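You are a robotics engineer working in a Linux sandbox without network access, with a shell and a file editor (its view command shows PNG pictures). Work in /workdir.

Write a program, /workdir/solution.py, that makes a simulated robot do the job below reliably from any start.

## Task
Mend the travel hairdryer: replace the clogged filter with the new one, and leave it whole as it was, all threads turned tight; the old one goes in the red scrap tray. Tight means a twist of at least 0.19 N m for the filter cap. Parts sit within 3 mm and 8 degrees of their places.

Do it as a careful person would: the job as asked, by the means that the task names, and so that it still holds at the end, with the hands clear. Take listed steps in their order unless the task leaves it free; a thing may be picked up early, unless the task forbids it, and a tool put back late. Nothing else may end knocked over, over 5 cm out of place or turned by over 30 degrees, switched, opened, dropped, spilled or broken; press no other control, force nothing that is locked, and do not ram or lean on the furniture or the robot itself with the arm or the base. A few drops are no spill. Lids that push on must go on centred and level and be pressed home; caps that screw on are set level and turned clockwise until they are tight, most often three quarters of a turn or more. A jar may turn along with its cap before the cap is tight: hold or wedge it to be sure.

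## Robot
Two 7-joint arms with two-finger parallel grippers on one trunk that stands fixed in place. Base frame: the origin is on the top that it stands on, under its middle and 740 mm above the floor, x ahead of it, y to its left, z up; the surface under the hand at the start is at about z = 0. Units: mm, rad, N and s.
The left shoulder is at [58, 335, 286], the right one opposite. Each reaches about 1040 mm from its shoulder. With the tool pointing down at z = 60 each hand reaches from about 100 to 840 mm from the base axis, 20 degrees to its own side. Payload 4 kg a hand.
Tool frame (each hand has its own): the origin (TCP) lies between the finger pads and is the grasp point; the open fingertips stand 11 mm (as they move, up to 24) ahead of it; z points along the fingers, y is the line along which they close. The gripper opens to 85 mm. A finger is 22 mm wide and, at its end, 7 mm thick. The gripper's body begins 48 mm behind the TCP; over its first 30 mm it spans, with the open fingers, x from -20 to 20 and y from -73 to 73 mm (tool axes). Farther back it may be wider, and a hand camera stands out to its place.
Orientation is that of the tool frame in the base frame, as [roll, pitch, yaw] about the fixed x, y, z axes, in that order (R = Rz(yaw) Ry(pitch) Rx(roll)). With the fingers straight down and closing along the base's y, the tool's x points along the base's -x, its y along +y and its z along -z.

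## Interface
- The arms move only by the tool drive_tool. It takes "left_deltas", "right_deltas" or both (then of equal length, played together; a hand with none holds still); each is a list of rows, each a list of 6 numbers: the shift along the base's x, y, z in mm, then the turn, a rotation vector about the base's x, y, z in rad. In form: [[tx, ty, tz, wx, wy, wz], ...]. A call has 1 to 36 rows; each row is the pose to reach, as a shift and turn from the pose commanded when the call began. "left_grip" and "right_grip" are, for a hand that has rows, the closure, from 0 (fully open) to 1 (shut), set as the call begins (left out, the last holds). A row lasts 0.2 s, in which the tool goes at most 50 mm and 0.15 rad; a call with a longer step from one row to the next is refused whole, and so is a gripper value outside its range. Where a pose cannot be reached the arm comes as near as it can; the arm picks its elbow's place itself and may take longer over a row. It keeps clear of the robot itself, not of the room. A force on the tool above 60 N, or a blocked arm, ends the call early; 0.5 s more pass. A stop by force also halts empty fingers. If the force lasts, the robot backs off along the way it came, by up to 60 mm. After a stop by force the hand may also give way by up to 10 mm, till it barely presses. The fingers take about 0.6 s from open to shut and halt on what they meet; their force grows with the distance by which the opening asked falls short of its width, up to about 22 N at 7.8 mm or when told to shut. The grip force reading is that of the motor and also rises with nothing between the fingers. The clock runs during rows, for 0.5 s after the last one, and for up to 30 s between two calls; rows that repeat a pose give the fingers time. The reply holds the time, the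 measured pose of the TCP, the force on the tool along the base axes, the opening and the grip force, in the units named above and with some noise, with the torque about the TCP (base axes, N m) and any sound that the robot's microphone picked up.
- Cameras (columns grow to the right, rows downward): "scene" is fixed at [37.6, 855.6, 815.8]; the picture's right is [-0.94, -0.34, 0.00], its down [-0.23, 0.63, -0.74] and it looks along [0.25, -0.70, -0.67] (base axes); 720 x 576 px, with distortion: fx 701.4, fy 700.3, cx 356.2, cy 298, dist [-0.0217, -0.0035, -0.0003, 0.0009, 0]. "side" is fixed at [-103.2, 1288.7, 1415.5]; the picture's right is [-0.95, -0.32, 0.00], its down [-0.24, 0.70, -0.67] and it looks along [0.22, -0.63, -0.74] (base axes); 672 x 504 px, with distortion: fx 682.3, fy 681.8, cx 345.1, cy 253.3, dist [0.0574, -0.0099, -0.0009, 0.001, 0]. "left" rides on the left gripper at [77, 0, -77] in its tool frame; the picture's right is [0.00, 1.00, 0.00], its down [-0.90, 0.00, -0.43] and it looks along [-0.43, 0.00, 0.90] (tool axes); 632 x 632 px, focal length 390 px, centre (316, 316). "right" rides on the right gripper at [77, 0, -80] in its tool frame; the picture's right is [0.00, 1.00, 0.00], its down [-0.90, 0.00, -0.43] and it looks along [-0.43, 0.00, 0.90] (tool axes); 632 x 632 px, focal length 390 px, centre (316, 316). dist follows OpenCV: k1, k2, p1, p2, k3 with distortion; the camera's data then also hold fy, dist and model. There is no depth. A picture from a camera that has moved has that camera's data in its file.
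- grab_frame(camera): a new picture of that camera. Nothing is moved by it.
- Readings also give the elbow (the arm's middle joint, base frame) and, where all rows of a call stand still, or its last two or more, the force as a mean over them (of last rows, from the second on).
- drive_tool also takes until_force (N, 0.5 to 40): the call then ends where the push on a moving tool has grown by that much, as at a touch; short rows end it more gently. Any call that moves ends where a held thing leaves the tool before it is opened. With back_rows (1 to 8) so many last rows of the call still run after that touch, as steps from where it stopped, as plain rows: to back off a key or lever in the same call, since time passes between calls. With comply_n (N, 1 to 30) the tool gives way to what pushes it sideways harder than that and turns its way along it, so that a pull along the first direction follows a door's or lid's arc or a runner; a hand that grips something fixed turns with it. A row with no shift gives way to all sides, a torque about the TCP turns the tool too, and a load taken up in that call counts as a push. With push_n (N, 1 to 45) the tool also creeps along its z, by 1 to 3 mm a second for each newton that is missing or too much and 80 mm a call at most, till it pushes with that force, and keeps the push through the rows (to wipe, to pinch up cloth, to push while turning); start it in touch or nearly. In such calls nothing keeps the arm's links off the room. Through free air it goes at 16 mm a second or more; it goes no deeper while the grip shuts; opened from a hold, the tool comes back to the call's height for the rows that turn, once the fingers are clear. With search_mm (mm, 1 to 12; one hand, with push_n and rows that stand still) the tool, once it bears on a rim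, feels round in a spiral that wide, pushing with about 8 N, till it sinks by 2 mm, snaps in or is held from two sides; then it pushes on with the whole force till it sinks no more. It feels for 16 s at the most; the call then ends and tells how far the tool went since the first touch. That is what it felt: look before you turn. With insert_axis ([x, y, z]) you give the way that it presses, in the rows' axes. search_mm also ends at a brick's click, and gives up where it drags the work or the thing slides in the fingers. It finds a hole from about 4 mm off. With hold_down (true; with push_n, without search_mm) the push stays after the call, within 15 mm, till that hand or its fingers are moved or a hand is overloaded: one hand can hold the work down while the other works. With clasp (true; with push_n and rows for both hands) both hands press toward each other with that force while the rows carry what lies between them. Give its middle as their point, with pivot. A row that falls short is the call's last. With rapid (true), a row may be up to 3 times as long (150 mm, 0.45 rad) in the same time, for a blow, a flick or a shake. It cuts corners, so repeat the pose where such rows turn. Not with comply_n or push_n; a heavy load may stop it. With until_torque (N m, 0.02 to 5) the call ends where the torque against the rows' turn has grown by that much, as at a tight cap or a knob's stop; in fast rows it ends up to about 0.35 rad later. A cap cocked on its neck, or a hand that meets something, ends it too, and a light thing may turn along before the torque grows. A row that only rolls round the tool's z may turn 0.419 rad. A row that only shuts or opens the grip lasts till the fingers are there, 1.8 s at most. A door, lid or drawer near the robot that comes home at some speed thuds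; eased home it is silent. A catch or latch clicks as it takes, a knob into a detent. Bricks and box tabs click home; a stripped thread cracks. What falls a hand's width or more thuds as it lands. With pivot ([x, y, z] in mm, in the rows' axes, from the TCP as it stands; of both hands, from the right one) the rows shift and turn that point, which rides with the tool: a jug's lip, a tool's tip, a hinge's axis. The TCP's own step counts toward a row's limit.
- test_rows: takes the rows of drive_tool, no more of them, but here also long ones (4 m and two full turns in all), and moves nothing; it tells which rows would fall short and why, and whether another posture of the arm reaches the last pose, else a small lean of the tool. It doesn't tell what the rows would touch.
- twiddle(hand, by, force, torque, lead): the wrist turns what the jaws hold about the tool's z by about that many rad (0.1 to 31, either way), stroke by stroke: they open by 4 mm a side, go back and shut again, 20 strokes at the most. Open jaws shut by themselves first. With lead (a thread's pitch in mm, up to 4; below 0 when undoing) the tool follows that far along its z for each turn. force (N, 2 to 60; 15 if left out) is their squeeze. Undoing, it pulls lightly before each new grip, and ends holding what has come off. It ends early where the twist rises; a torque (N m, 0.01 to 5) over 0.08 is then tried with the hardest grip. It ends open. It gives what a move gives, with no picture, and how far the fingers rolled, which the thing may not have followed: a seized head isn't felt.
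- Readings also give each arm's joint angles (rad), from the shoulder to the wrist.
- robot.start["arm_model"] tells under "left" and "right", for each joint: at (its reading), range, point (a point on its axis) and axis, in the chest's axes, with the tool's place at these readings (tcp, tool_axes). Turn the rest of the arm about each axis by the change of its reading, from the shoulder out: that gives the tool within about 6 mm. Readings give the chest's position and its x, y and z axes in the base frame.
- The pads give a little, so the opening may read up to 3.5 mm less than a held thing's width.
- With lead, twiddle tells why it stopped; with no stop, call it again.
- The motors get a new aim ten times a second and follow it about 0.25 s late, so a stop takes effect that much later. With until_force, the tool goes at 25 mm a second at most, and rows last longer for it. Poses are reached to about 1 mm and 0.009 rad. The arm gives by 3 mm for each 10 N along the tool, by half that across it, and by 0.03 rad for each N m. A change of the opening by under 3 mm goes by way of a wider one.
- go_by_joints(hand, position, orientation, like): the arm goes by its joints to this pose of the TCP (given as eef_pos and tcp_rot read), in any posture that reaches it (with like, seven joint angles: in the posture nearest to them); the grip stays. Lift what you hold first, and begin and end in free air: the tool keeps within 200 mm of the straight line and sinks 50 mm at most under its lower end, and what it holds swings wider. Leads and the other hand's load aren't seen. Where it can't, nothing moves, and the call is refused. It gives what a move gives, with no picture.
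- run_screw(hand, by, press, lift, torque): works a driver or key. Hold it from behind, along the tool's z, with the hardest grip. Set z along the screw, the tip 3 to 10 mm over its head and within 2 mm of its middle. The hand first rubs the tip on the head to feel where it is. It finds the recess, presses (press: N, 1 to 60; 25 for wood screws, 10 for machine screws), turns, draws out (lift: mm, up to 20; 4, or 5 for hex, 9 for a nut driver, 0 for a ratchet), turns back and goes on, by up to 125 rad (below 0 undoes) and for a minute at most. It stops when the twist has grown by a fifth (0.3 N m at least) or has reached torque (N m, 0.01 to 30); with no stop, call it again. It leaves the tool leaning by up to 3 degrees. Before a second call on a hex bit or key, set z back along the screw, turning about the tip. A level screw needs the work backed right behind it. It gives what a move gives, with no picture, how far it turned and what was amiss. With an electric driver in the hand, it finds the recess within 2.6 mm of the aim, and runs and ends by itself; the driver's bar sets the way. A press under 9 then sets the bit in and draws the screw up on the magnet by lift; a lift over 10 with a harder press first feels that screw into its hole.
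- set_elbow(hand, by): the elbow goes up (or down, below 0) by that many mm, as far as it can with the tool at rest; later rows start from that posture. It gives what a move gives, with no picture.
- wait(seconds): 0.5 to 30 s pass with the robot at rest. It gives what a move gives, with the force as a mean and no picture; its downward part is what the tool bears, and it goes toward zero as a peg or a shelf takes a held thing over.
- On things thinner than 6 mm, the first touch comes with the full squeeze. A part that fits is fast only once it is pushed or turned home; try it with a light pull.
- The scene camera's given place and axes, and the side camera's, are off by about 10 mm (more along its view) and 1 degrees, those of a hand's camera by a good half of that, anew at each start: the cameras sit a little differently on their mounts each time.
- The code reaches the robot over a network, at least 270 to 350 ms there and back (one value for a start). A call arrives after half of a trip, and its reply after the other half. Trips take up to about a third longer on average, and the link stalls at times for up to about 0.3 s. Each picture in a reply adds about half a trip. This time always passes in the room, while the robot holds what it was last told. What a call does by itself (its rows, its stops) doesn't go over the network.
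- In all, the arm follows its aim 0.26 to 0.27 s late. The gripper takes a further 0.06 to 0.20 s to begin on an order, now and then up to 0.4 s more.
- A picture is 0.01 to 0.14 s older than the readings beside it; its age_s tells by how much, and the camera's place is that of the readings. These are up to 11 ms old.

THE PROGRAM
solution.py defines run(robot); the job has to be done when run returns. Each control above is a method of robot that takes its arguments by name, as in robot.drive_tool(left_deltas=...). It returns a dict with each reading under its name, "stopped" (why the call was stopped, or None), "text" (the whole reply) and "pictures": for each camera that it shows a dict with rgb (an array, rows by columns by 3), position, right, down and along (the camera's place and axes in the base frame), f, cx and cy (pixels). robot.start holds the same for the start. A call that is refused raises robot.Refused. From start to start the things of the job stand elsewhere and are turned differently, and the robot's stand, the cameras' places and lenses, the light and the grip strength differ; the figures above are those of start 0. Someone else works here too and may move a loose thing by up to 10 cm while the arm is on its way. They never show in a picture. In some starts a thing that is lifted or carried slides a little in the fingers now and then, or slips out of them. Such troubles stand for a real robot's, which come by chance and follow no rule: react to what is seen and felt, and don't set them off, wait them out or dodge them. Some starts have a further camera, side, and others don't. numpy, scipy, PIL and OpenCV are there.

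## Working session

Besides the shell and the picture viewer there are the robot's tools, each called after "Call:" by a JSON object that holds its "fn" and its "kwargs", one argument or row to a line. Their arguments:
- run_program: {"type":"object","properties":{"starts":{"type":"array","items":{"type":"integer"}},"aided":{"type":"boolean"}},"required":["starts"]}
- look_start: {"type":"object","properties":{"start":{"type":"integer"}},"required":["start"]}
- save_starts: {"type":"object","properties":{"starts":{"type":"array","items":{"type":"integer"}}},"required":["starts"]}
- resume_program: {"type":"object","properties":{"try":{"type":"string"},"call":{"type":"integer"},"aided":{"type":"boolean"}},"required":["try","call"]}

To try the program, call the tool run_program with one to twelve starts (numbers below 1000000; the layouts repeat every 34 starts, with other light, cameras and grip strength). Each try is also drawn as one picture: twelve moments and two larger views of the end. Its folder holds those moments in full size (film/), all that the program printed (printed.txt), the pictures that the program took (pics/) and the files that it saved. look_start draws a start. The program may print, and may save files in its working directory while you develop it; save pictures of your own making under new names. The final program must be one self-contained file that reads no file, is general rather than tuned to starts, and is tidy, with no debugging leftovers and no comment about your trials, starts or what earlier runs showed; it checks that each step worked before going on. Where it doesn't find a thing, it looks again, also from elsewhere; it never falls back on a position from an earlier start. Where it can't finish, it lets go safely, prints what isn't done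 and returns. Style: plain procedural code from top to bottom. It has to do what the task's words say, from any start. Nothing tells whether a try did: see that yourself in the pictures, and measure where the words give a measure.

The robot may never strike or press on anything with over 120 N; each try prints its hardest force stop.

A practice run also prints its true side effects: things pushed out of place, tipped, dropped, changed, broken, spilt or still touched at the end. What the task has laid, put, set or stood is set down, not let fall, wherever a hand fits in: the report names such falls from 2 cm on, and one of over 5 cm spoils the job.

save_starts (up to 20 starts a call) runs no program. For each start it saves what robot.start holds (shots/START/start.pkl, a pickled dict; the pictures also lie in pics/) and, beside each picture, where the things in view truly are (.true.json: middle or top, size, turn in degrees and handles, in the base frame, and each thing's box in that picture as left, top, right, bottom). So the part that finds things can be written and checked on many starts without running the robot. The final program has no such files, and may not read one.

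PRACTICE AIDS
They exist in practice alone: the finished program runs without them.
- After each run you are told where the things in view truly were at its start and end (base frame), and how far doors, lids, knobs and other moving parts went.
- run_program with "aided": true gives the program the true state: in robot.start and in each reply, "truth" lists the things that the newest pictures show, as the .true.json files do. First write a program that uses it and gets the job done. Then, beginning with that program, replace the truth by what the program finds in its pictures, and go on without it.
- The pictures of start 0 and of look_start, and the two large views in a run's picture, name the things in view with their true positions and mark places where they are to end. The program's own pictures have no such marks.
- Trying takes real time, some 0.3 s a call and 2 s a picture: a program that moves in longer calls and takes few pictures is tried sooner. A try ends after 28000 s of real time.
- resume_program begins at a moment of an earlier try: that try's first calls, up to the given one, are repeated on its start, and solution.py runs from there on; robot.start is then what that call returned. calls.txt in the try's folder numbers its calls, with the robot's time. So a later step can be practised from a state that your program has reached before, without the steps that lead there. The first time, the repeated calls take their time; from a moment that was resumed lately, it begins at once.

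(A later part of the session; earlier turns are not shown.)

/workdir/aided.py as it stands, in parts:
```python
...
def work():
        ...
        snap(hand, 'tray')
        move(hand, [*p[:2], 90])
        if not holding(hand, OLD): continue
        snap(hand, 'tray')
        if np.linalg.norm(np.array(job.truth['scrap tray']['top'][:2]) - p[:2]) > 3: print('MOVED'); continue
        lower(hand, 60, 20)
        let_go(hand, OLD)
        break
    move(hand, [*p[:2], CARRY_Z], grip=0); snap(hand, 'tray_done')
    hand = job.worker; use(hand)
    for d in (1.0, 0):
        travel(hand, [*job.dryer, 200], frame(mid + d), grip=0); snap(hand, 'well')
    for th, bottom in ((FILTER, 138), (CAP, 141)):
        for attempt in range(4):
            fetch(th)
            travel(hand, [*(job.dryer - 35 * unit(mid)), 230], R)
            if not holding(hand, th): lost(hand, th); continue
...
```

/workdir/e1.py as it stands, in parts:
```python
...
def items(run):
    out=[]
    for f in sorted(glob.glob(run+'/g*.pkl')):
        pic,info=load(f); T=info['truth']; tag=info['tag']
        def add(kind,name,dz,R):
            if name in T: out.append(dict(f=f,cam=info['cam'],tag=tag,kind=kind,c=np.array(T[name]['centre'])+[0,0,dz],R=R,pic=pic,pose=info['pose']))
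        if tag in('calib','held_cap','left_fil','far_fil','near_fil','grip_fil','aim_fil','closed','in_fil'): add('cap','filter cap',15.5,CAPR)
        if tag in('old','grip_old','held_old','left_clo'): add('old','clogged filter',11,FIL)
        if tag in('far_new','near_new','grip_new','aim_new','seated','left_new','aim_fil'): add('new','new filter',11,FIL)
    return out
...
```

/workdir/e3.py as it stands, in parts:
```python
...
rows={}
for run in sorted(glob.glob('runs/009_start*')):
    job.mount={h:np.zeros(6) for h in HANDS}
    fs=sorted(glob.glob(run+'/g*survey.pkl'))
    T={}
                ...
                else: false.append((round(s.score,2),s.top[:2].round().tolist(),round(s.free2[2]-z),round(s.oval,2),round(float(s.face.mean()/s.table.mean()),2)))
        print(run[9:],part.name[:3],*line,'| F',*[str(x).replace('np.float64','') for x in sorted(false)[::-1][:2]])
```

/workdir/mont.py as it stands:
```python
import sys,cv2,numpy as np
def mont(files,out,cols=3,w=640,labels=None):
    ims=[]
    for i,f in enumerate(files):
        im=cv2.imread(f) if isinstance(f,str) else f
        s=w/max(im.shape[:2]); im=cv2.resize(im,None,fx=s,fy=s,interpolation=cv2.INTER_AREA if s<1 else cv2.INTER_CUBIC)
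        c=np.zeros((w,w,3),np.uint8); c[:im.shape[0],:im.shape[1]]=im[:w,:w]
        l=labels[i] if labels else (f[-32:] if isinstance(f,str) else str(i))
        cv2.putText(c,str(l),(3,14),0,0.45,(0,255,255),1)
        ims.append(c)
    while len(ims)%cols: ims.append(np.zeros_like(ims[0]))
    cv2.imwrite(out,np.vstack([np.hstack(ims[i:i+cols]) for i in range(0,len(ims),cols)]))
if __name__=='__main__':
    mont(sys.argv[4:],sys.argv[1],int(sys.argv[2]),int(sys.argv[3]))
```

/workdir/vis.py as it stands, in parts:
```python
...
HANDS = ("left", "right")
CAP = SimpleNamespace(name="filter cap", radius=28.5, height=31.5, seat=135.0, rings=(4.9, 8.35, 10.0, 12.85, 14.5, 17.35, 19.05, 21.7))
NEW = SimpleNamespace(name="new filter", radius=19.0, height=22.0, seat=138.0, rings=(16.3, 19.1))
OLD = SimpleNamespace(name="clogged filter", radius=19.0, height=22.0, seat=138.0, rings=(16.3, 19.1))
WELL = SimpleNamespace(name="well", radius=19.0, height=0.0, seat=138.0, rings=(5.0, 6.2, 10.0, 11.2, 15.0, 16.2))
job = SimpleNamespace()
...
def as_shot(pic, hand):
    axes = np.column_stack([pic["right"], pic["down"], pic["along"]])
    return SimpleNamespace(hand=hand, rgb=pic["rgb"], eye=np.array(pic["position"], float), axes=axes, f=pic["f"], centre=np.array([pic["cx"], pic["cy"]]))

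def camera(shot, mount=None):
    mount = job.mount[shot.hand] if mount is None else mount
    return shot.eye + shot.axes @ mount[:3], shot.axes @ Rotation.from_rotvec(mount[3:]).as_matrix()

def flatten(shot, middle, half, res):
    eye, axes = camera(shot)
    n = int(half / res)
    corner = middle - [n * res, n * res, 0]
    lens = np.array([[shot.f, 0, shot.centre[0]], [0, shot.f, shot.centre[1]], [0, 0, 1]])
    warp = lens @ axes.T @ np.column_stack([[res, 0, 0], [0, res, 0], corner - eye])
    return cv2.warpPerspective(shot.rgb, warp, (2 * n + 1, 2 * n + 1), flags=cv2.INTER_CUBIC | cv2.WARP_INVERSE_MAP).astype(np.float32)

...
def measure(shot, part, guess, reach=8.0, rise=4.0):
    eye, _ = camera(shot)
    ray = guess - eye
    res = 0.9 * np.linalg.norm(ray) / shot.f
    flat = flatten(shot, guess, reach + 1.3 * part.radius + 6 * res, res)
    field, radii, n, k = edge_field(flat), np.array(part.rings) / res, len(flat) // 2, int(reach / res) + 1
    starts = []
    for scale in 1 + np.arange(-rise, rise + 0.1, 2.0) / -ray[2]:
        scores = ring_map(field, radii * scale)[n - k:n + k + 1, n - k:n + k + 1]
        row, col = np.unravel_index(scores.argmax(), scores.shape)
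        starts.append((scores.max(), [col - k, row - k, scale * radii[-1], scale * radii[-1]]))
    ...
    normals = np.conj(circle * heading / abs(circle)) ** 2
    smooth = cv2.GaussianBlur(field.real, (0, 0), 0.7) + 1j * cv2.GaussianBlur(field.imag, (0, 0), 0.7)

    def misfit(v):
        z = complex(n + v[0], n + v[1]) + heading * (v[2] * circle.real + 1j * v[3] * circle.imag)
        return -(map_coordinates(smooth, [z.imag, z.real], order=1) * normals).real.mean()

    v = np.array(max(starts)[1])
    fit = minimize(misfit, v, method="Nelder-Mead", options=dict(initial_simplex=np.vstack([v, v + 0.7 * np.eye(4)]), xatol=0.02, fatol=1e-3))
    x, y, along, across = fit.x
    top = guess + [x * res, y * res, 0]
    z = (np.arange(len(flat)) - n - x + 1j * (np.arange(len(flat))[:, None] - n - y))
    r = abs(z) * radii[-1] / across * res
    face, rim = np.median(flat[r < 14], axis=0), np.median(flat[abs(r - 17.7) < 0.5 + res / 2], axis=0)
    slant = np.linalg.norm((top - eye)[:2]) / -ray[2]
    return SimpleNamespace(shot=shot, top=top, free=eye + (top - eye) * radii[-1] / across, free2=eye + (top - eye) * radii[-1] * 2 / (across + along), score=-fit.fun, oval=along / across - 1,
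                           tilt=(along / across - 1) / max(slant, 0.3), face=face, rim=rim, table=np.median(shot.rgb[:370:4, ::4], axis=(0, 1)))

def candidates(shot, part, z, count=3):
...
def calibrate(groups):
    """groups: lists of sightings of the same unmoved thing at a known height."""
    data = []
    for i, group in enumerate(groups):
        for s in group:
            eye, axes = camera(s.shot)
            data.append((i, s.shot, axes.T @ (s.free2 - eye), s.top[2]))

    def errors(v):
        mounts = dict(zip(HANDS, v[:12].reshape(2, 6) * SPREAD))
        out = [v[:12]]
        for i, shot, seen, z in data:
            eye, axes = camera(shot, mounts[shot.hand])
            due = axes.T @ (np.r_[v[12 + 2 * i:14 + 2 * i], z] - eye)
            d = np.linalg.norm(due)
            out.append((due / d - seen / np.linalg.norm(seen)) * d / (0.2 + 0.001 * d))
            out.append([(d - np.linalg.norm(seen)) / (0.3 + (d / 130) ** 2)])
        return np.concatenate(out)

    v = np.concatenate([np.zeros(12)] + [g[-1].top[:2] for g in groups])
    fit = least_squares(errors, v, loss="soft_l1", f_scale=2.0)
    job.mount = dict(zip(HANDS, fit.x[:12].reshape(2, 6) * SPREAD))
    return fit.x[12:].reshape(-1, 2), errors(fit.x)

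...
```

```bash
cd /workdir; python3 - <<'EOF'
s=open('vis.py').read()
s=s.replace('''    fit = minimize(misfit, v, method="Nelder-Mead", options=''','''    fit = minimize(misfit, v, method="Nelder-Mead", bounds=[(a - b, a + b) for a, b in zip(v, (2.5, 2.5, 0.15 * v[2], 0.08 * v[3]))], options=''')
open('vis.py','w').write(s)
EOF
cat > e4.py <<'EOF'
from vis import *
import pickle,glob,sys
np.set_printoptions(precision=2,suppress=True,linewidth=200)
load=lambda f: pickle.load(open(f,'rb'))
def clusters(shots,part,z,tol):
    ok=lambda s: (s.face.mean()/s.table.mean()<0.7) if part is CAP else (s.face.mean()/s.table.mean()>0.8)
    seen=[[s for s in candidates(shot,part,z,4) if ok(s) and abs(s.oval)<0.08] for shot in shots]
    groups=[]
    for a in sum(seen,[]):
        g=[max(n,key=lambda s:s.score) for n in ([s for s in v if np.linalg.norm(s.top-a.top)<tol] for v in seen) if n]
        groups.append((sum(s.score for s in g),g))
    return sorted(groups,key=lambda g:-g[0])
acc={}
for run in sorted(glob.glob('runs/009_start*'))+['runs/008_start0','runs/008_start1']:
    job.mount={h:np.zeros(6) for h in HANDS}
    fs=sorted(glob.glob(run+'/g*survey.pkl'))
    T={}
    for f in fs+glob.glob(run+'/g005*'): T.update(load(f)[1]['truth'])
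    shots=[as_shot(load(f)[0],load(f)[1]['cam']) for f in fs]
    G=[];txt=''
    for part,z,tol in ((CAP,166.5,20),(NEW,22.,12)):
        c=np.array(T[part.name]['centre'][:2])
        cl=clusters(shots,part,z,tol)
        false=[g for g in cl if np.linalg.norm(g[1][0].top[:2]-c)>25]
        G.append(cl[0][1]); xy,err=calibrate(G)
        txt+=f" | {cl[0][0]:.2f}({len(cl[0][1])}) F {(round(false[0][0],2),len(false[0][1])) if false else ''} e{xy[-1]-c}"
    txt+=f" cap e{xy[0]-T[CAP.name]['centre'][:2]}"
    for f in sorted(glob.glob(run+'/g*calib.pkl')):
        pic,info=load(f); 
        if '008_calib' in f and len(sys.argv)>1: continue
        G[0].append(measure(as_shot(pic,info['cam']),CAP,np.r_[xy[0],166.5],16,8))
    xy,err=calibrate(G)
    txt+=f" | fine {xy[0]-T[CAP.name]['centre'][:2]} maxres {abs(err).max():.1f}"
    print(run[7:],txt.replace('np.float64',''))
    for f in sorted(glob.glob(run+'/g*.pkl')):
        pic,info=load(f); T=info['truth']; tag=info['tag']; todo=[]
        if tag in('held_cap','left_fil','far_fil','near_fil','grip_fil','aim_fil','closed','in_fil'): todo.append(CAP)
        if tag in('old','grip_old','held_old','left_clo','tray_done'): todo.append(OLD)
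        if tag in('far_new','near_new','grip_new','aim_new','seated','left_new','aim_fil'): todo.append(NEW)
        if tag in('well','aim_new'): todo.append(WELL)
        for part in todo:
            if part is WELL: c=np.r_[load(glob.glob(run+'/*seated*')[0])[1]['truth'][NEW.name]['centre'][:2],138] if glob.glob(run+'/*seated*') else None
            else: c=np.array(T[part.name]['centre'])+[0,0,part.height/2] if part.name in T else None
            if c is None: continue
            s=measure(as_shot(pic,info['cam']),part,c+[1.3,-2,0],8,4); R=info['pose'][1]
            acc.setdefault((part.name[:3],tag),[]).append([*(R.T@(s.top-c))[:2],*(R.T@(s.free2-c))[::2],(s.free-c)[2],np.degrees(s.tilt),s.score,s.face.mean()/s.table.mean(),s.face.mean()/s.rim.mean(),(s.face[0]-s.face[2])/s.face.mean()-(s.table[0]-s.table[2])/s.table.mean()])
    pickle.dump(job.mount,open(run+'/mount.pk','wb'))
np.set_printoptions(precision=1)
print('cols: x y | fx fz | z(across) tilt ; score range, face/table range, face/rim range, chroma range')
for k,v in sorted(acc.items()):
    v=np.array(v); print(*k,len(v),'m',v.mean(0)[:6],'sd',v.std(0)[:6],*[f"{v[:,j].min():.2f}-{v[:,j].max():.2f}" for j in range(6,10)])
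EOF
time python3 e4.py x
```

```text
9_start0  | 1.65(2) F ((0.5), 1) e[-5.06  1.91] | 5.42(3) F ((0.94), 1) e[-4.39  3.09] cap e[ 5.96 -1.94] | fine [-0.16  0.72] maxres 11.8
9_start11  | 2.91(4) F ((0.4), 1) e[ 3.32 -0.84] | 3.72(2) F ((0.83), 1) e[2.24 2.05] cap e[-0.66 -0.76] | fine [ 0.1  -0.38] maxres 10.8
9_start15  | 2.50(3) F ((0.47), 1) e[ 0.06 -3.54] | 7.78(4) F ((0.93), 1) e[ 0.31 -4.98] cap e[ 4.23 -6.35] | fine [-0.17 -1.  ] maxres 9.7
9_start2  | 3.06(4) F ((0.48), 1) e[ 0.94 -2.21] | 3.75(2) F ((1.08), 1) e[-1.62  0.8 ] cap e[-0.67 -2.54] | fine [-0.72 -0.3 ] maxres 5.9
9_start20  | 2.00(3) F ((0.43), 1) e[2.4 2.8] | 5.68(3) F ((0.99), 1) e[4.15 3.8 ] cap e[1.1  7.46] | fine [-0.66 -0.26] maxres 6.2
9_start22  | 1.80(3) F ((0.42), 1) e[-2.06 -0.16] | 5.92(3) F ((1.02), 1) e[1.1  5.08] cap e[-1.53  3.3 ] | fine [-0.36  0.38] maxres 4.3
9_start23  | 2.51(3) F ((0.64), 1) e[-1.92 -1.37] | 3.63(2) F ((0.95), 1) e[-4.32 -1.02] cap e[-1.14  0.95] | fine [ 0.64 -0.19] maxres 2.1
9_start26  | 2.49(3) F ((0.61), 1) e[-1.84 -1.27] | 3.76(2) F ((2.68), 3) e[-2.65 -1.17] cap e[-1.56  0.36] | fine [-1.07 -0.22] maxres 2.8
9_start3  | 2.08(3) F  e[1.06 0.48] | 3.59(2) F ((1.08), 1) e[ 5.95 -2.  ] cap e[-2.9 -6.1] | fine [-0.21  0.79] maxres 10.5
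9_start4  | 2.87(4) F ((0.76), 1) e[ 1.53 -0.19] | 5.46(3) F ((1.08), 1) e[-10.91   4.48] cap e[-6.3  -1.44] | fine [ 0.15 -0.45] maxres 11.4
9_start6  | 2.42(3) F ((0.6), 1) e[ 0.97 -0.23] | 7.68(4) F ((1.05), 1) e[-5.93 -2.54] cap e[-2.36 -6.72] | fine [1.01 0.11] maxres 16.8
9_start9  | 3.12(4) F ((0.44), 1) e[ 0.29 -0.58] | 5.74(3) F ((1.08), 1) e[-0.73 -0.27] cap e[-0.43 -0.56] | fine [ 0.32 -0.37] maxres 2.9
8_start0  | 2.42(3) F ((0.48), 1) e[-5.25  1.67] | 5.38(3) F ((0.86), 1) e[-6.83 -0.85] cap e[-0.64  2.77] | fine [-0.41  0.68] maxres 14.6
8_start1  | 3.08(4) F ((0.4), 1) e[-2.9   0.93] | 5.86(3) F ((0.87), 1) e[-3.88  1.91] cap e[-3.15 -2.12] | fine [-0.46  0.46] maxres 4.2
cols: x y | fx fz | z(across) tilt ; score range, face/table range, face/rim range, chroma range
clo grip_old 13 m [ 0.1  0.1  0.   0.  -0.2  0.2] sd [1.5 0.7 1.4 1.8 1.6 0.8] 1.13-1.92 0.26-0.43 0.40-1.69 0.10-0.34
clo held_old 13 m [ 0.5  0.2  0.1  0.4 -0.8  0.7] sd [1.4 0.7 1.2 2.1 2.4 1. ] 1.11-1.89 0.32-0.46 0.51-1.45 0.17-0.25
clo left_clo 13 m [ 0.1  0.   0.1 -0.2 -0.6  1.5] sd [0.8 0.4 1.  2.5 3.9 4.3] 1.61-2.48 0.41-1.00 0.44-0.60 0.08-0.26
clo old 26 m [ 0.   0.   0.1 -0.2 -0.2  0.6] sd [0.8 0.7 1.3 2.1 2.8 1.8] 1.09-2.36 0.40-0.82 0.49-0.69 0.12-0.26
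clo tray_done 13 m [ 0.2  0.3  0.  -0.6 -0.1  1.2] sd [2.1 0.9 1.1 4.5 3.7 0.8] 1.84-2.07 0.41-0.83 0.50-0.59 0.16-0.26
fil aim_fil 11 m [ 0.8  0.2  0.4  0.3 -0.4  0.2] sd [2.  0.6 2.3 1.8 1.7 0.5] 0.64-1.88 0.08-0.35 0.49-1.20 -0.08-0.13
fil closed 22 m [-0.1 -0.  -0.6  0.8 -0.3 -0.8] sd [0.4 0.6 1.5 2.5 1.9 2.6] 0.71-1.34 0.20-0.69 0.85-1.29 -0.03-0.06
fil far_fil 11 m [-0.3 -0.  -0.6  1.1 -1.9  1.2] sd [1.5 1.1 1.4 4.5 3.9 1.3] 0.71-0.99 0.35-0.44 0.79-1.01 -0.07--0.01
fil grip_fil 11 m [ 0.8 -0.3  0.2  0.6 -0.7  0.1] sd [0.9 0.8 1.5 1.8 1.5 0.7] 0.74-1.53 0.13-0.20 0.73-1.08 -0.05-0.05
fil held_cap 14 m [ 0.9 -0.2  1.1 -0.2 -0.   0.3] sd [1.5 0.5 2.8 1.8 1.8 0.7] 0.72-1.63 0.12-0.22 0.48-1.00 -0.16-0.04
fil in_fil 11 m [ 1.1 -0.1  0.3  0.8 -0.7 -0.1] sd [1.4 0.9 2.2 1.9 1.7 0.7] 0.67-1.83 0.10-0.33 0.45-1.53 -0.13-0.23
fil left_fil 13 m [ 0.2  0.1  0.1  0.3 -0.7  0.7] sd [0.6 0.7 1.3 1.8 1.6 0.7] 0.65-1.49 0.17-0.45 0.78-1.07 -0.14-0.05
fil near_fil 11 m [ 0.2  0.1  0.1  0.1 -0.7  1. ] sd [0.6 1.  1.4 2.  1.7 1.3] 0.71-1.44 0.17-0.26 0.80-0.95 -0.11-0.03
new aim_fil 11 m [-0.7  0.4 -0.3 -1.5  0.6  2.4] sd [0.8 0.7 1.2 1.8 1.5 2.1] 1.14-1.61 0.83-1.72 1.01-1.92 0.01-0.08
new aim_new 11 m [ 0.2  0.1 -0.4  0.7 -1.1  0.6] sd [1.3 0.6 1.5 2.1 1.9 0.6] 0.93-1.57 0.77-1.26 1.16-2.10 0.03-0.07
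new far_new 18 m [-1.3  0.2 -1.1 -1.3  1.5 -0.1] sd [3.  1.7 2.3 9.1 6.9 3.4] 1.33-1.90 1.24-2.05 0.94-1.22 0.02-0.09
new grip_new 17 m [ 0.1 -0.6 -0.4  0.5 -0.5  0.2] sd [1.3 1.7 2.2 2.2 2.  1.1] 0.22-1.73 0.46-1.59 0.50-1.67 -0.09-0.08
new left_new 14 m [-0.6 -0.2 -0.6  0.1 -0.8  1.1] sd [0.6 0.8 1.5 2.8 3.8 2.2] 1.31-2.03 1.04-2.13 0.78-1.17 -0.02-0.08
new near_new 18 m [-1.   0.7 -1.4  1.1 -1.   0. ] sd [2.2 2.6 3.2 3.6 3.2 2.1] 0.30-1.92 0.72-1.87 0.97-1.38 -0.01-0.07
new seated 22 m [-0.3 -0.  -0.4  0.1 -0.5  0.6] sd [0.7 0.7 1.5 2.8 3.6 1.7] 1.14-2.02 1.24-2.14 0.93-1.43 0.01-0.08
wel aim_new 11 m [-1.3  0.2 -1.8  1.8 -2.2  0.7] sd [1.2 0.9 2.  3.6 3.4 0.8] 1.58-2.11 0.18-0.54 1.21-5.00 -0.10-0.02
wel well 22 m [-0.6 -0.2 -1.8  2.3 -2.2 -0.1] sd [0.8 0.9 2.6 4.2 3.5 1.1] 1.60-2.14 0.26-0.98 1.10-1.64 -0.04-0.05
real	1m35.054s
user	1m29.446s
sys	0m3.552s
```

```bash
cd /workdir; cat > e5.py <<'EOF'
from vis import *
import pickle,glob,sys
np.set_printoptions(precision=1,suppress=True,linewidth=200)
load=lambda f: pickle.load(open(f,'rb'))
fixes=load('my/fixes.pkl')
for run in ['runs/009_start6','runs/009_start3','runs/009_start15','runs/009_start4']:
    cam,fix=fixes[run]; print(run,cam,fix[:3])
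    for f in sorted(glob.glob(run+'/g*survey.pkl')+glob.glob(run+'/g*calib.pkl')):
        pic,info=load(f)
        if info['cam']!=cam: continue
        job.mount={cam:fix}
        for part in (CAP,NEW) if 'survey' in f else (CAP,):
            if part.name not in info['truth']: continue
            c=np.array(info['truth'][part.name]['centre'])+[0,0,part.height/2]
            shot=as_shot(pic,cam); s=measure(shot,part,c,8,8)
            print('  ',f[-15:],part.name[:3],'e',(s.top-c)[:2],'z',np.array([s.free[2],s.free2[2]])-c[2],f'{s.score:.2f} oval {s.oval:.3f}', info['pose'][0], pic['age_s'])
EOF
python3 e5.py
```

```text
runs/009_start6 left [-0.5 -3.1  4.5]
   g001_survey.pkl fil e [ -7.3 -12.6] z [-35.8   2.5] 0.25 oval 0.250 [243.9 145.8 400.1] 0.036
   g001_survey.pkl new e [ 1.1 -3.6] z [12.6 15.2] 2.05 oval 0.012 [243.9 145.8 400.1] 0.036
   g002_survey.pkl fil e [ 3.9 -4. ] z [-1.  -0.5] 0.63 oval 0.004 [319.  329.5 400.3] 0.024
   g002_survey.pkl new e [ 3.5 -0.1] z [7.4 9.8] 1.88 oval 0.011 [319.  329.5 400.3] 0.024
   g003_survey.pkl fil e [2.4 0.5] z [-1.1 -2. ] 0.95 oval -0.006 [242.7 514.3 400.6] 0.038
   g003_survey.pkl new e [3.3 3. ] z [14.6 11.4] 1.84 oval -0.014 [242.7 514.3 400.6] 0.038
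   g004_survey.pkl fil e [0.5 2. ] z [1.6 0.2] 0.81 oval -0.009 [ 60.2 590.  399.9] 0.036
   g004_survey.pkl new e [0.7 5.3] z [21.5 21.1] 1.93 oval -0.002 [ 60.2 590.  399.9] 0.036
   /g006_calib.pkl fil e [0.9 0.7] z [-1.4 -1.4] 1.21 oval 0.000 [154.6 552.9 285.1] 0.028
   /g007_calib.pkl fil e [1.5 0.8] z [-1.3 -1.7] 1.45 oval -0.005 [152.6 552.8 215.7] 0.024
   /g008_calib.pkl fil e [0.2 0.3] z [-0.8 -1. ] 1.65 oval -0.002 [120.8 521.7 225.5] 0.031
   /g009_calib.pkl fil e [ 0.3 -0.6] z [-1.2 -1.5] 1.53 oval -0.005 [152.6 552.9 214.5] 0.026
   /g010_calib.pkl fil e [0.2 0.2] z [-1.2 -1.6] 1.58 oval -0.008 [153.2 553.3 190. ] 0.027
runs/009_start3 left [ 0.4 -8.2  1.4]
   g001_survey.pkl fil e [ -7.2 -11.4] z [-35.9 -41.5] 0.18 oval -0.032 [243.5 145.2 401.2] 0.034
   g001_survey.pkl new e [3.2 3.6] z [25.  33.2] 2.10 oval 0.039 [243.5 145.2 401.2] 0.034
   g002_survey.pkl fil e [-2.2  5.8] z [30.1 16.9] 0.53 oval -0.090 [320.9 330.  400.5] 0.037
   g002_survey.pkl new e [-0.1  1.3] z [-19.8  12.8] 1.62 oval 0.148 [320.9 330.  400.5] 0.037
   g003_survey.pkl fil e [-0.   1.6] z [0.1 0.6] 0.86 oval 0.003 [241.7 512.7 399.7] 0.043
   g003_survey.pkl new e [0.1 2.4] z [13.1 23.8] 1.80 oval 0.050 [241.7 512.7 399.7] 0.043
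   g004_survey.pkl fil e [-0.6  0. ] z [2.7 1.7] 0.70 oval -0.007 [ 59.1 589.8 399.3] 0.053
   g004_survey.pkl new e [-0.5  0.6] z [16.  16.4] 1.79 oval 0.002 [ 59.1 589.8 399.3] 0.053
   /g006_calib.pkl fil e [-0.3  1. ] z [0.2 0.6] 1.08 oval 0.004 [154.  553.6 285.1] 0.045
   /g007_calib.pkl fil e [0.1 0.9] z [0.2 0.2] 1.29 oval 0.001 [153.6 554.  213.8] 0.032
   /g008_calib.pkl fil e [0.1 0.5] z [0.3 0.2] 1.53 oval -0.001 [121.  522.  223.7] 0.029
   /g009_calib.pkl fil e [-0.1  0.6] z [0.6 0.7] 1.33 oval 0.003 [153.2 553.2 214.7] 0.026
   /g010_calib.pkl fil e [-0.1  0.7] z [0.6 0.5] 1.36 oval -0.001 [151.1 553.  191.6] 0.046
runs/009_start15 left [-6.7 -3.1 -6.3]
   g001_survey.pkl fil e [  0.7 -11.1] z [-36.6  -9.6] 0.29 oval 0.165 [243.6 146.1 399.8] 0.029
   g001_survey.pkl new e [-1.2  0.1] z [18.5 19.6] 2.05 oval 0.005 [243.6 146.1 399.8] 0.029
   g002_survey.pkl fil e [-1.1 -1.1] z [4.9 5.3] 0.71 oval 0.002 [320.3 331.4 398.9] 0.035
   g002_survey.pkl new e [-0.2 -0.4] z [ 9.6 12.5] 1.93 oval 0.013 [320.3 331.4 398.9] 0.035
   g003_survey.pkl fil e [-0.3 -1. ] z [1.  1.5] 0.96 oval 0.003 [243.1 514.  400.2] 0.047
   g003_survey.pkl new e [ 0.5 -0.2] z [12.5  9.4] 1.88 oval -0.014 [243.1 514.  400.2] 0.047
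   g004_survey.pkl fil e [0.1 0.4] z [3.7 2.5] 0.82 oval -0.008 [ 60.5 589.9 400.6] 0.033
   g004_survey.pkl new e [1.  1.3] z [17.9 18. ] 1.92 oval 0.000 [ 60.5 589.9 400.6] 0.033
   /g006_calib.pkl fil e [-0.  -0.2] z [0.9 1.2] 1.23 oval 0.003 [153.9 551.7 284.2] 0.036
   /g007_calib.pkl fil e [ 0.6 -1.1] z [0.6 0.9] 1.45 oval 0.004 [153.6 552.5 214.7] 0.042
   /g008_calib.pkl fil e [ 0.3 -0. ] z [0.5 0.6] 1.60 oval 0.001 [120.6 522.2 224.5] 0.04
   /g009_calib.pkl fil e [-0.7 -0.1] z [0.6 0.6] 1.50 oval -0.000 [152.4 552.5 214.9] 0.043
   /g010_calib.pkl fil e [-0.1  0.3] z [0.6 0.5] 1.57 oval -0.001 [152.3 554.1 190.1] 0.037
runs/009_start4 right [-4.3  5.7  9.5]
   /g006_calib.pkl fil e [ 0.4 -0.1] z [-0.2 -0. ] 1.34 oval 0.002 [202.4 301.9 286.6] 0.018
   /g007_calib.pkl fil e [ 0.8 -0.1] z [0.1 0.3] 1.47 oval 0.003 [202.1 302.6 216. ] 0.048
   /g008_calib.pkl fil e [0.2 0.2] z [0.1 0.4] 1.49 oval 0.003 [171.4 302.7 223.3] 0.029
   /g009_calib.pkl fil e [-0.5 -0.3] z [-0.2 -0.2] 1.50 oval -0.001 [204.1 301.9 214.4] 0.026
   /g010_calib.pkl fil e [0.2 0.1] z [-0.2 -0.1] 1.67 oval 0.001 [203.  301.8 190.2] 0.05
```

```bash
cd /workdir; python3 - <<'EOF'
s=open('vis.py').read()
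s=s.replace('''    eye, _ = camera(shot)
    ray = guess - eye''','''    eye, axes = camera(shot)
    ray = guess - eye''')
s=s.replace("return SimpleNamespace(shot=shot, top=top,","return SimpleNamespace(shot=shot, top=top, seen=axes.T @ (top - eye) * radii[-1] / across,")
s=s.replace('''            eye, axes = camera(s.shot)
            data.append((i, s.shot, axes.T @ (s.free2 - eye), s.top[2]))''','''            data.append((i, s.shot, s.seen, s.top[2]))''')
s=s.replace("(0.3 + (d / 130) ** 2)","(0.3 + (d / 170) ** 4)")
open('vis.py','w').write(s)
EOF
time python3 e4.py x | cut -c1-200
```

```text
9_start0  | 1.65(2) F ((0.5), 1) e[-5.03  2.09] | 5.41(3) F ((0.94), 1) e[-5.67  1.71] cap e[-2.94  1.27] | fine [-0.26  0.77] maxres 3.6
9_start11  | 2.91(4) F ((0.4), 1) e[ 5.21 -1.23] | 3.72(2) F ((0.83), 1) e[ 5.58 -1.9 ] cap e[ 2.42 -0.79] | fine [ 0.16 -0.4 ] maxres 3.8
9_start15  | 2.50(3) F ((0.47), 1) e[-0.07 -3.82] | 7.78(4) F ((0.93), 1) e[-1.   -2.44] cap e[ 0.48 -3.32] | fine [-0.26 -0.81] maxres 1.6
9_start2  | 3.06(4) F ((0.48), 1) e[ 2.84 -2.6 ] | 3.75(2) F ((1.09), 1) e[ 2.8  -1.09] cap e[ 0.88 -1.55] | fine [-0.71 -0.3 ] maxres 2.7
9_start20  | 2.00(3) F ((0.43), 1) e[3.6  2.64] | 5.68(3) F ((0.99), 1) e[ 4.16 -0.62] cap e[2.24 2.47] | fine [-0.65 -0.24] maxres 2.4
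9_start22  | 1.80(3) F ((0.42), 1) e[-1.7  -0.37] | 5.92(3) F ((1.02), 1) e[0.83 2.46] cap e[-1.75  1.2 ] | fine [-0.38  0.35] maxres 1.2
9_start23  | 2.51(3) F ((0.64), 1) e[-1.9  -1.37] | 3.62(2) F ((0.95), 1) e[-3.45 -1.3 ] cap e[-1.65 -0.54] | fine [ 0.68 -0.15] maxres 0.9
9_start26  | 2.49(3) F ((0.61), 1) e[-1.79 -1.14] | 3.76(2) F ((2.67), 3) e[-1.92 -1.43] cap e[-1.65 -1.23] | fine [-1.03 -0.22] maxres 0.7
9_start3  | 2.08(3) F  e[1.23 1.04] | 3.59(2) F ((1.08), 1) e[ 2.37 -1.28] cap e[-0.37 -2.1 ] | fine [0.05 0.76] maxres 1.9
9_start4  | 2.87(4) F ((0.76), 1) e[ 2.48 -0.43] | 5.46(3) F ((1.09), 1) e[-0.84 -0.37] cap e[ 0.01 -0.84] | fine [ 0.32 -0.46] maxres 2.4
9_start6  | 2.42(3) F ((0.6), 1) e[1.23 0.48] | 7.68(4) F ((1.06), 1) e[ 1.45 -0.02] cap e[ 1.21 -0.45] | fine [ 1.12 -0.13] maxres 1.1
9_start9  | 3.12(4) F ((0.44), 1) e[ 0.65 -0.7 ] | 5.74(3) F ((1.08), 1) e[0.13 0.05] cap e[-0.13 -0.43] | fine [ 0.32 -0.37] maxres 1.1
8_start0  | 2.42(3) F ((0.48), 1) e[-4.63  1.57] | 5.38(3) F ((0.86), 1) e[-6.17  0.22] cap e[-3.91  1.93] | fine [-0.56  0.63] maxres 3.2
8_start1  | 3.08(4) F ((0.4), 1) e[-3.25  0.95] | 5.86(3) F ((0.87), 1) e[-3.16  2.69] cap e[-3.73  1.07] | fine [-0.52  0.53] maxres 1.6
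cols: x y | fx fz | z(across) tilt ; score range, face/table range, face/rim range, chroma range
clo grip_old 13 m [-0.3  0.2 -0.2 -0.2  0.   0.2] sd [0.6 0.7 0.7 0.4 0.3 0.3] 1.57-1.93 0.26-0.43 0.40-1.25 0.10-0.33
clo held_old 13 m [ 0.1  0.3  0.1 -0.  -0.2  0.3] sd [0.6 0.6 0.6 0.4 0.3 0.3] 1.52-1.89 0.34-0.46 0.51-1.46 0.17-0.24
clo left_clo 13 m [ 0.2 -0.   0.5 -0.7  0.6  0.1] sd [0.7 0.4 0.8 0.7 0.7 0.4] 1.87-2.49 0.41-1.00 0.44-0.60 0.08-0.24
clo old 26 m [-0.1  0.   0.2 -0.6  0.6  0. ] sd [0.6 0.7 0.6 0.2 0.2 0.4] 1.73-2.36 0.40-0.82 0.49-0.60 0.12-0.27
clo tray_done 13 m [ 0.1 -0.   0.5 -2.   1.1  1. ] sd [0.8 0.4 1.  0.7 0.7 0.8] 1.84-2.07 0.41-0.83 0.49-0.59 0.14-0.25
fil aim_fil 11 m [ 0.2  0.3  0.   0.1 -0.2  0.1] sd [0.7 0.6 0.8 0.5 0.3 0.4] 1.20-1.88 0.08-0.35 0.50-0.92 -0.10-0.08
fil closed 22 m [-0.1  0.2 -0.2  0.2 -0.1 -0.1] sd [0.4 0.4 0.4 0.2 0.2 0.2] 1.07-1.34 0.20-0.69 0.80-1.15 -0.03-0.11
fil far_fil 11 m [-0.1 -0.3 -0.  -0.2 -0.7  1.3] sd [0.6 0.6 0.6 0.5 0.7 0.9] 0.71-0.99 0.35-0.44 0.78-1.02 -0.07-0.01
fil grip_fil 11 m [ 0.2 -0.2 -0.1  0.4 -0.4  0.1] sd [0.6 0.8 0.7 0.3 0.2 0.3] 1.21-1.52 0.13-0.20 0.70-0.97 -0.09-0.05
fil held_cap 14 m [ 0.5 -0.1  0.7 -0.2 -0.2  0.6] sd [0.6 0.4 0.7 0.4 0.3 0.5] 1.11-1.63 0.12-0.22 0.57-0.93 -0.16-0.04
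fil in_fil 11 m [ 0.5  0.  -0.2  0.7 -0.7 -0.1] sd [0.5 0.8 0.6 0.2 0.2 0.3] 1.25-1.83 0.11-0.33 0.46-1.09 -0.13-0.14
fil left_fil 13 m [ 0.3 -0.1 -0.1  0.5 -0.8  0.4] sd [0.6 0.5 0.6 0.3 0.3 0.4] 1.08-1.49 0.17-0.45 0.78-1.00 -0.14-0.05
fil near_fil 11 m [ 0.1 -0.1 -0.1  0.4 -0.7  0.5] sd [0.6 0.5 0.6 0.2 0.2 0.3] 1.20-1.45 0.17-0.26 0.79-0.90 -0.11-0.03
new aim_fil 11 m [-0.3  0.3  0.1 -1.6  0.8  2. ] sd [0.4 0.7 0.5 1.1 0.5 2.6] 1.14-1.62 0.83-1.72 1.01-1.32 0.01-0.08
new aim_new 11 m [-0.2  0.2 -0.5  0.3 -0.6  0.4] sd [0.5 0.6 0.6 0.4 0.3 0.4] 1.20-1.56 0.77-1.26 1.16-2.09 0.03-0.07
new far_new 18 m [-0.2  0.2  0.2 -1.7  1.9 -0.3] sd [0.9 0.7 0.9 1.1 1.5 1. ] 1.55-1.89 1.24-2.05 0.95-1.07 0.02-0.09
new grip_new 17 m [ 0.2  0.2  0.4 -0.3 -0.2  0.5] sd [1.6 0.8 2.  1.5 1.3 0.5] 0.81-1.73 0.57-1.59 0.50-1.66 -0.00-0.08
new left_new 14 m [-0.5 -0.1 -0.  -0.8  0.8  0.1] sd [0.3 0.8 0.4 0.4 0.5 0.3] 1.39-2.02 1.04-2.13 0.78-1.17 -0.02-0.08
new near_new 18 m [-0.2  0.2  0.1 -0.5  0.4  0.2] sd [1.2 0.7 1.1 0.4 0.5 0.3] 1.25-1.92 0.82-1.87 0.97-1.17 0.01-0.07
new seated 22 m [-0.4  0.   0.1 -0.8  0.8 -0. ] sd [0.5 0.7 0.6 0.3 0.3 0.2] 1.44-2.02 1.24-2.14 0.93-1.26 0.01-0.08
wel aim_new 11 m [-0.8  0.1 -1.   0.5 -0.9  0.7] sd [0.9 0.8 1.  0.6 0.7 0.4] 1.58-2.11 0.18-0.54 1.21-5.00 -0.07-0.03
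wel well 22 m [-0.5 -0.2 -1.   1.  -1.1  0.1] sd [0.8 0.9 0.9 0.3 0.4 0.4] 1.62-2.14 0.26-0.98 1.10-1.64 -0.04-0.05
real	1m22.330s
user	1m21.976s
sys	0m2.570s
```

```bash
cd /workdir; cat >> vis.py <<'EOF'

def footprint(shot, z):
    eye, axes = camera(shot)
    ray = axes @ [0, -0.15, 1]
    return eye + ray * (z - eye[2]) / ray[2], (eye[2] - z) / shot.f

def find_tray(shots):
    found = []
    for shot in shots:
        middle, res = footprint(shot, 12.0)
        flat = flatten(shot, middle, 420 * res, res)
        red = np.uint8(flat[..., 0] > 1.5 * flat[..., 1:].max(2) + 5)
        for outline in cv2.findContours(red, cv2.RETR_EXTERNAL, cv2.CHAIN_APPROX_SIMPLE)[0]:
            centre, size, turn = cv2.minAreaRect(outline)
            misfit = abs(np.sort(size) * res - (89, 114)).sum()
            found.append((misfit, middle[:2] + (np.array(centre) - len(flat) // 2) * res, np.radians(turn + 90 * (size[1] > size[0])), np.sort(size) * res))
    return sorted(found, key=lambda f: f[0])

def handle_direction(shots, axis):
    votes = 0
    for shot in shots:
        flat = flatten(shot, np.r_[axis, 130.0], 150, 2.0)
        dryer = (flat[..., 0] < 0.5 * shot.tone) & (flat.max(2) > 0)
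        votes = votes + cv2.warpPolar(np.float32(dryer), (75, 180), (75, 75), 75, cv2.INTER_LINEAR)[:, 20:70].mean(1)
    votes = sum(np.roll(votes, k) * (6 - abs(k)) for k in range(-5, 6))
    return np.radians(2.0 * votes.argmax()), votes

def bare_table(shots, middle, half):
    bare = 0
    for shot in shots:
        flat = cv2.GaussianBlur(flatten(shot, np.r_[middle, 0.0], half, 2.0), (0, 0), 1.0)
        rough = cv2.morphologyEx(flat, cv2.MORPH_GRADIENT, np.ones((3, 3))).max(2) > 0.12 * shot.tone
        odd = rough | (flat.min(2) < 0.45 * shot.tone) | (flat.max(2) > 1.5 * shot.tone)
        bare = np.maximum(bare, 2.0 * cv2.distanceTransform(np.uint8(~odd), cv2.DIST_L2, 3))
    return bare
EOF
sed -i 's/centre=np.array(\[pic\["cx"\], pic\["cy"\]\]))/centre=np.array([pic["cx"], pic["cy"]]), tone=np.median(pic["rgb"][:370:4, ::4]))/' vis.py
cat > e6.py <<'EOF'
from vis import *
from mont import mont
import pickle,glob,sys
np.set_printoptions(precision=0,suppress=True,linewidth=200)
load=lambda f: pickle.load(open(f,'rb'))
ims=[]
for run in sorted(glob.glob('runs/009_start*')):
    job.mount=load(run+'/mount.pk')
    fs=sorted(glob.glob(run+'/g*survey.pkl'))
    T={}
    for f in fs+glob.glob(run+'/g005*'): T.update(load(f)[1]['truth'])
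    shots=[as_shot(load(f)[0],load(f)[1]['cam']) for f in fs]
    def show(t,T): return f"[{t[0]:.0f} e{t[1]-T['scrap tray']['top'][:2]} {(np.degrees(t[2])-T['scrap tray']['yaw']+90)%180-90:.0f} {t[3]}]"
    t=find_tray(shots); c=np.array(T[CAP.name]['centre'][:2])
    a,v=handle_direction(shots,c); w=np.roll(v,-v.argmax())
    txt=f"{run[9:]} {show(t[0],T)} 2nd {show(t[1],T)} handle {np.degrees(a):.0f} {w[20:-20].max()/w[0]:.2f} |"
    for f in sorted(glob.glob(run+'/g*tray*.pkl')):
        pic,info=load(f); t=find_tray([as_shot(pic,info['cam'])])
        txt+=' '+(show(t[0],info['truth']) if t and 'scrap tray' in info['truth'] else '-')
    print(txt)
    b=bare_table(shots,c,380)
    im=cv2.applyColorMap(np.uint8(np.clip(b*3,0,255)),cv2.COLORMAP_VIRIDIS); im[b<42]//=2
    for n,k in((CAP.name,'centre'),(NEW.name,'centre'),('scrap tray','top')): cv2.circle(im,tuple(int(v) for v in (np.array(T[n][k][:2])-c)/2+190),4,(0,0,255),-1)
    cv2.circle(im,tuple(int(v) for v in (np.array([60,330])-c)/2+190),24,(255,255,255),1)
    ims.append(im[::-1].copy())
mont(ims,'my/a5.png',4,381)
EOF
python3 e6.py
```

```text
start0 [2 e[-3.  1.] 1 [ 89. 116.]] 2nd [4 e[-2.  4.] 1 [ 87. 112.]] handle 4 0.82 | [2 e[2. 1.] 1 [ 90. 115.]] [9 e[3. 1.] 1 [ 93. 119.]] [2 e[2. 1.] 1 [ 90. 115.]]
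start11 [4 e[-1. -1.] 0 [ 87. 116.]] 2nd [7 e[-1. -2.] -0 [ 92. 118.]] handle 2 0.65 | [26 e[14. -7.] -90 [81. 95.]] [9 e[-4. -4.] 0 [ 93. 119.]] [2 e[-2. -3.] 0 [ 89. 115.]]
start15 [3 e[-0. -3.] -1 [ 88. 116.]] 2nd [4 e[-4. -2.] -1 [ 93. 114.]] handle 358 0.60 | [7 e[ 4. -1.] -1 [ 94. 116.]] [23 e[ 7. -3.] -1 [105. 121.]] [6 e[ 4. -2.] -1 [ 94. 116.]]
start2 [1 e[-0. -0.] 0 [ 88. 113.]] 2nd [5 e[-0. -3.] 0 [ 92. 116.]] handle 2 0.52 | [2 e[ 1. -0.] -0 [ 91. 115.]] [10 e[3. 1.] -0 [ 94. 119.]] [2 e[ 1. -0.] -0 [ 90. 114.]]
start20 [4 e[ 0. -2.] 0 [ 92. 115.]] 2nd [4 e[2. 2.] -1 [ 92. 115.]] handle 4 0.52 | [2 e[-3. -2.] -1 [ 89. 115.]] [12 e[-5. -2.] -1 [ 95. 119.]] [3 e[-2. -1.] -1 [ 90. 116.]]
start22 [2 e[-1.  2.] -0 [ 87. 114.]] 2nd [4 e[-2. -2.] -0 [ 91. 116.]] handle 2 0.67 | [2 e[-1. -1.] -0 [ 89. 115.]] [9 e[-4. -3.] -0 [ 93. 119.]] [2 e[-2. -1.] 0 [ 89. 116.]]
start23 [4 e[-2. -2.] 0 [ 90. 117.]] 2nd [5 e[-1.  1.] 0 [ 93. 113.]] handle 0 0.64 | [4 e[-7.  1.] 0 [ 86. 116.]] [30 e[-9.  2.] 0 [110. 124.]] [4 e[-7.  2.] 0 [ 86. 116.]]
start26 [1 e[-3. -3.] -0 [ 90. 114.]] 2nd [2 e[-4.  1.] 0 [ 90. 115.]] handle 0 0.63 | [5 e[-6. -2.] 0 [ 93. 115.]] [23 e[-8. -3.] -0 [104. 122.]] [5 e[-5. -2.] 0 [ 93. 115.]]
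start3 [4 e[-0. -2.] -0 [ 89. 118.]] 2nd [4 e[-2.  1.] -0 [ 90. 117.]] handle 0 0.62 | [32 e[-7. 15.] 1 [ 58. 115.]] [14 e[-2.  5.] -0 [ 78. 118.]] [2 e[ 1. -0.] -0 [ 89. 115.]]
start4 [2 e[-1.  1.] 0 [ 89. 112.]] 2nd [3 e[-2. -2.] 0 [ 91. 115.]] handle 0 0.69 | [2 e[ 2. -3.] 0 [ 89. 115.]] [2 e[ 2. -3.] 0 [ 89. 115.]] [1 e[ 2. -2.] 0 [ 89. 115.]]
start6 [2 e[-1. -3.] -0 [ 88. 116.]] 2nd [6 e[-1.  1.] -0 [ 93. 112.]] handle 358 0.61 | [5 e[-3. -0.] -0 [ 93. 116.]] [24 e[-6. -1.] -0 [105. 122.]] [5 e[-3. -0.] -0 [ 93. 116.]]
start9 [1 e[0. 2.] 1 [ 88. 114.]] 2nd [5 e[-0. -2.] 0 [ 92. 112.]] handle 4 0.73 | [2 e[3. 1.] 1 [ 90. 115.]] [10 e[5. 1.] 1 [ 94. 119.]] [2 e[3. 1.] 1 [ 90. 115.]]
```

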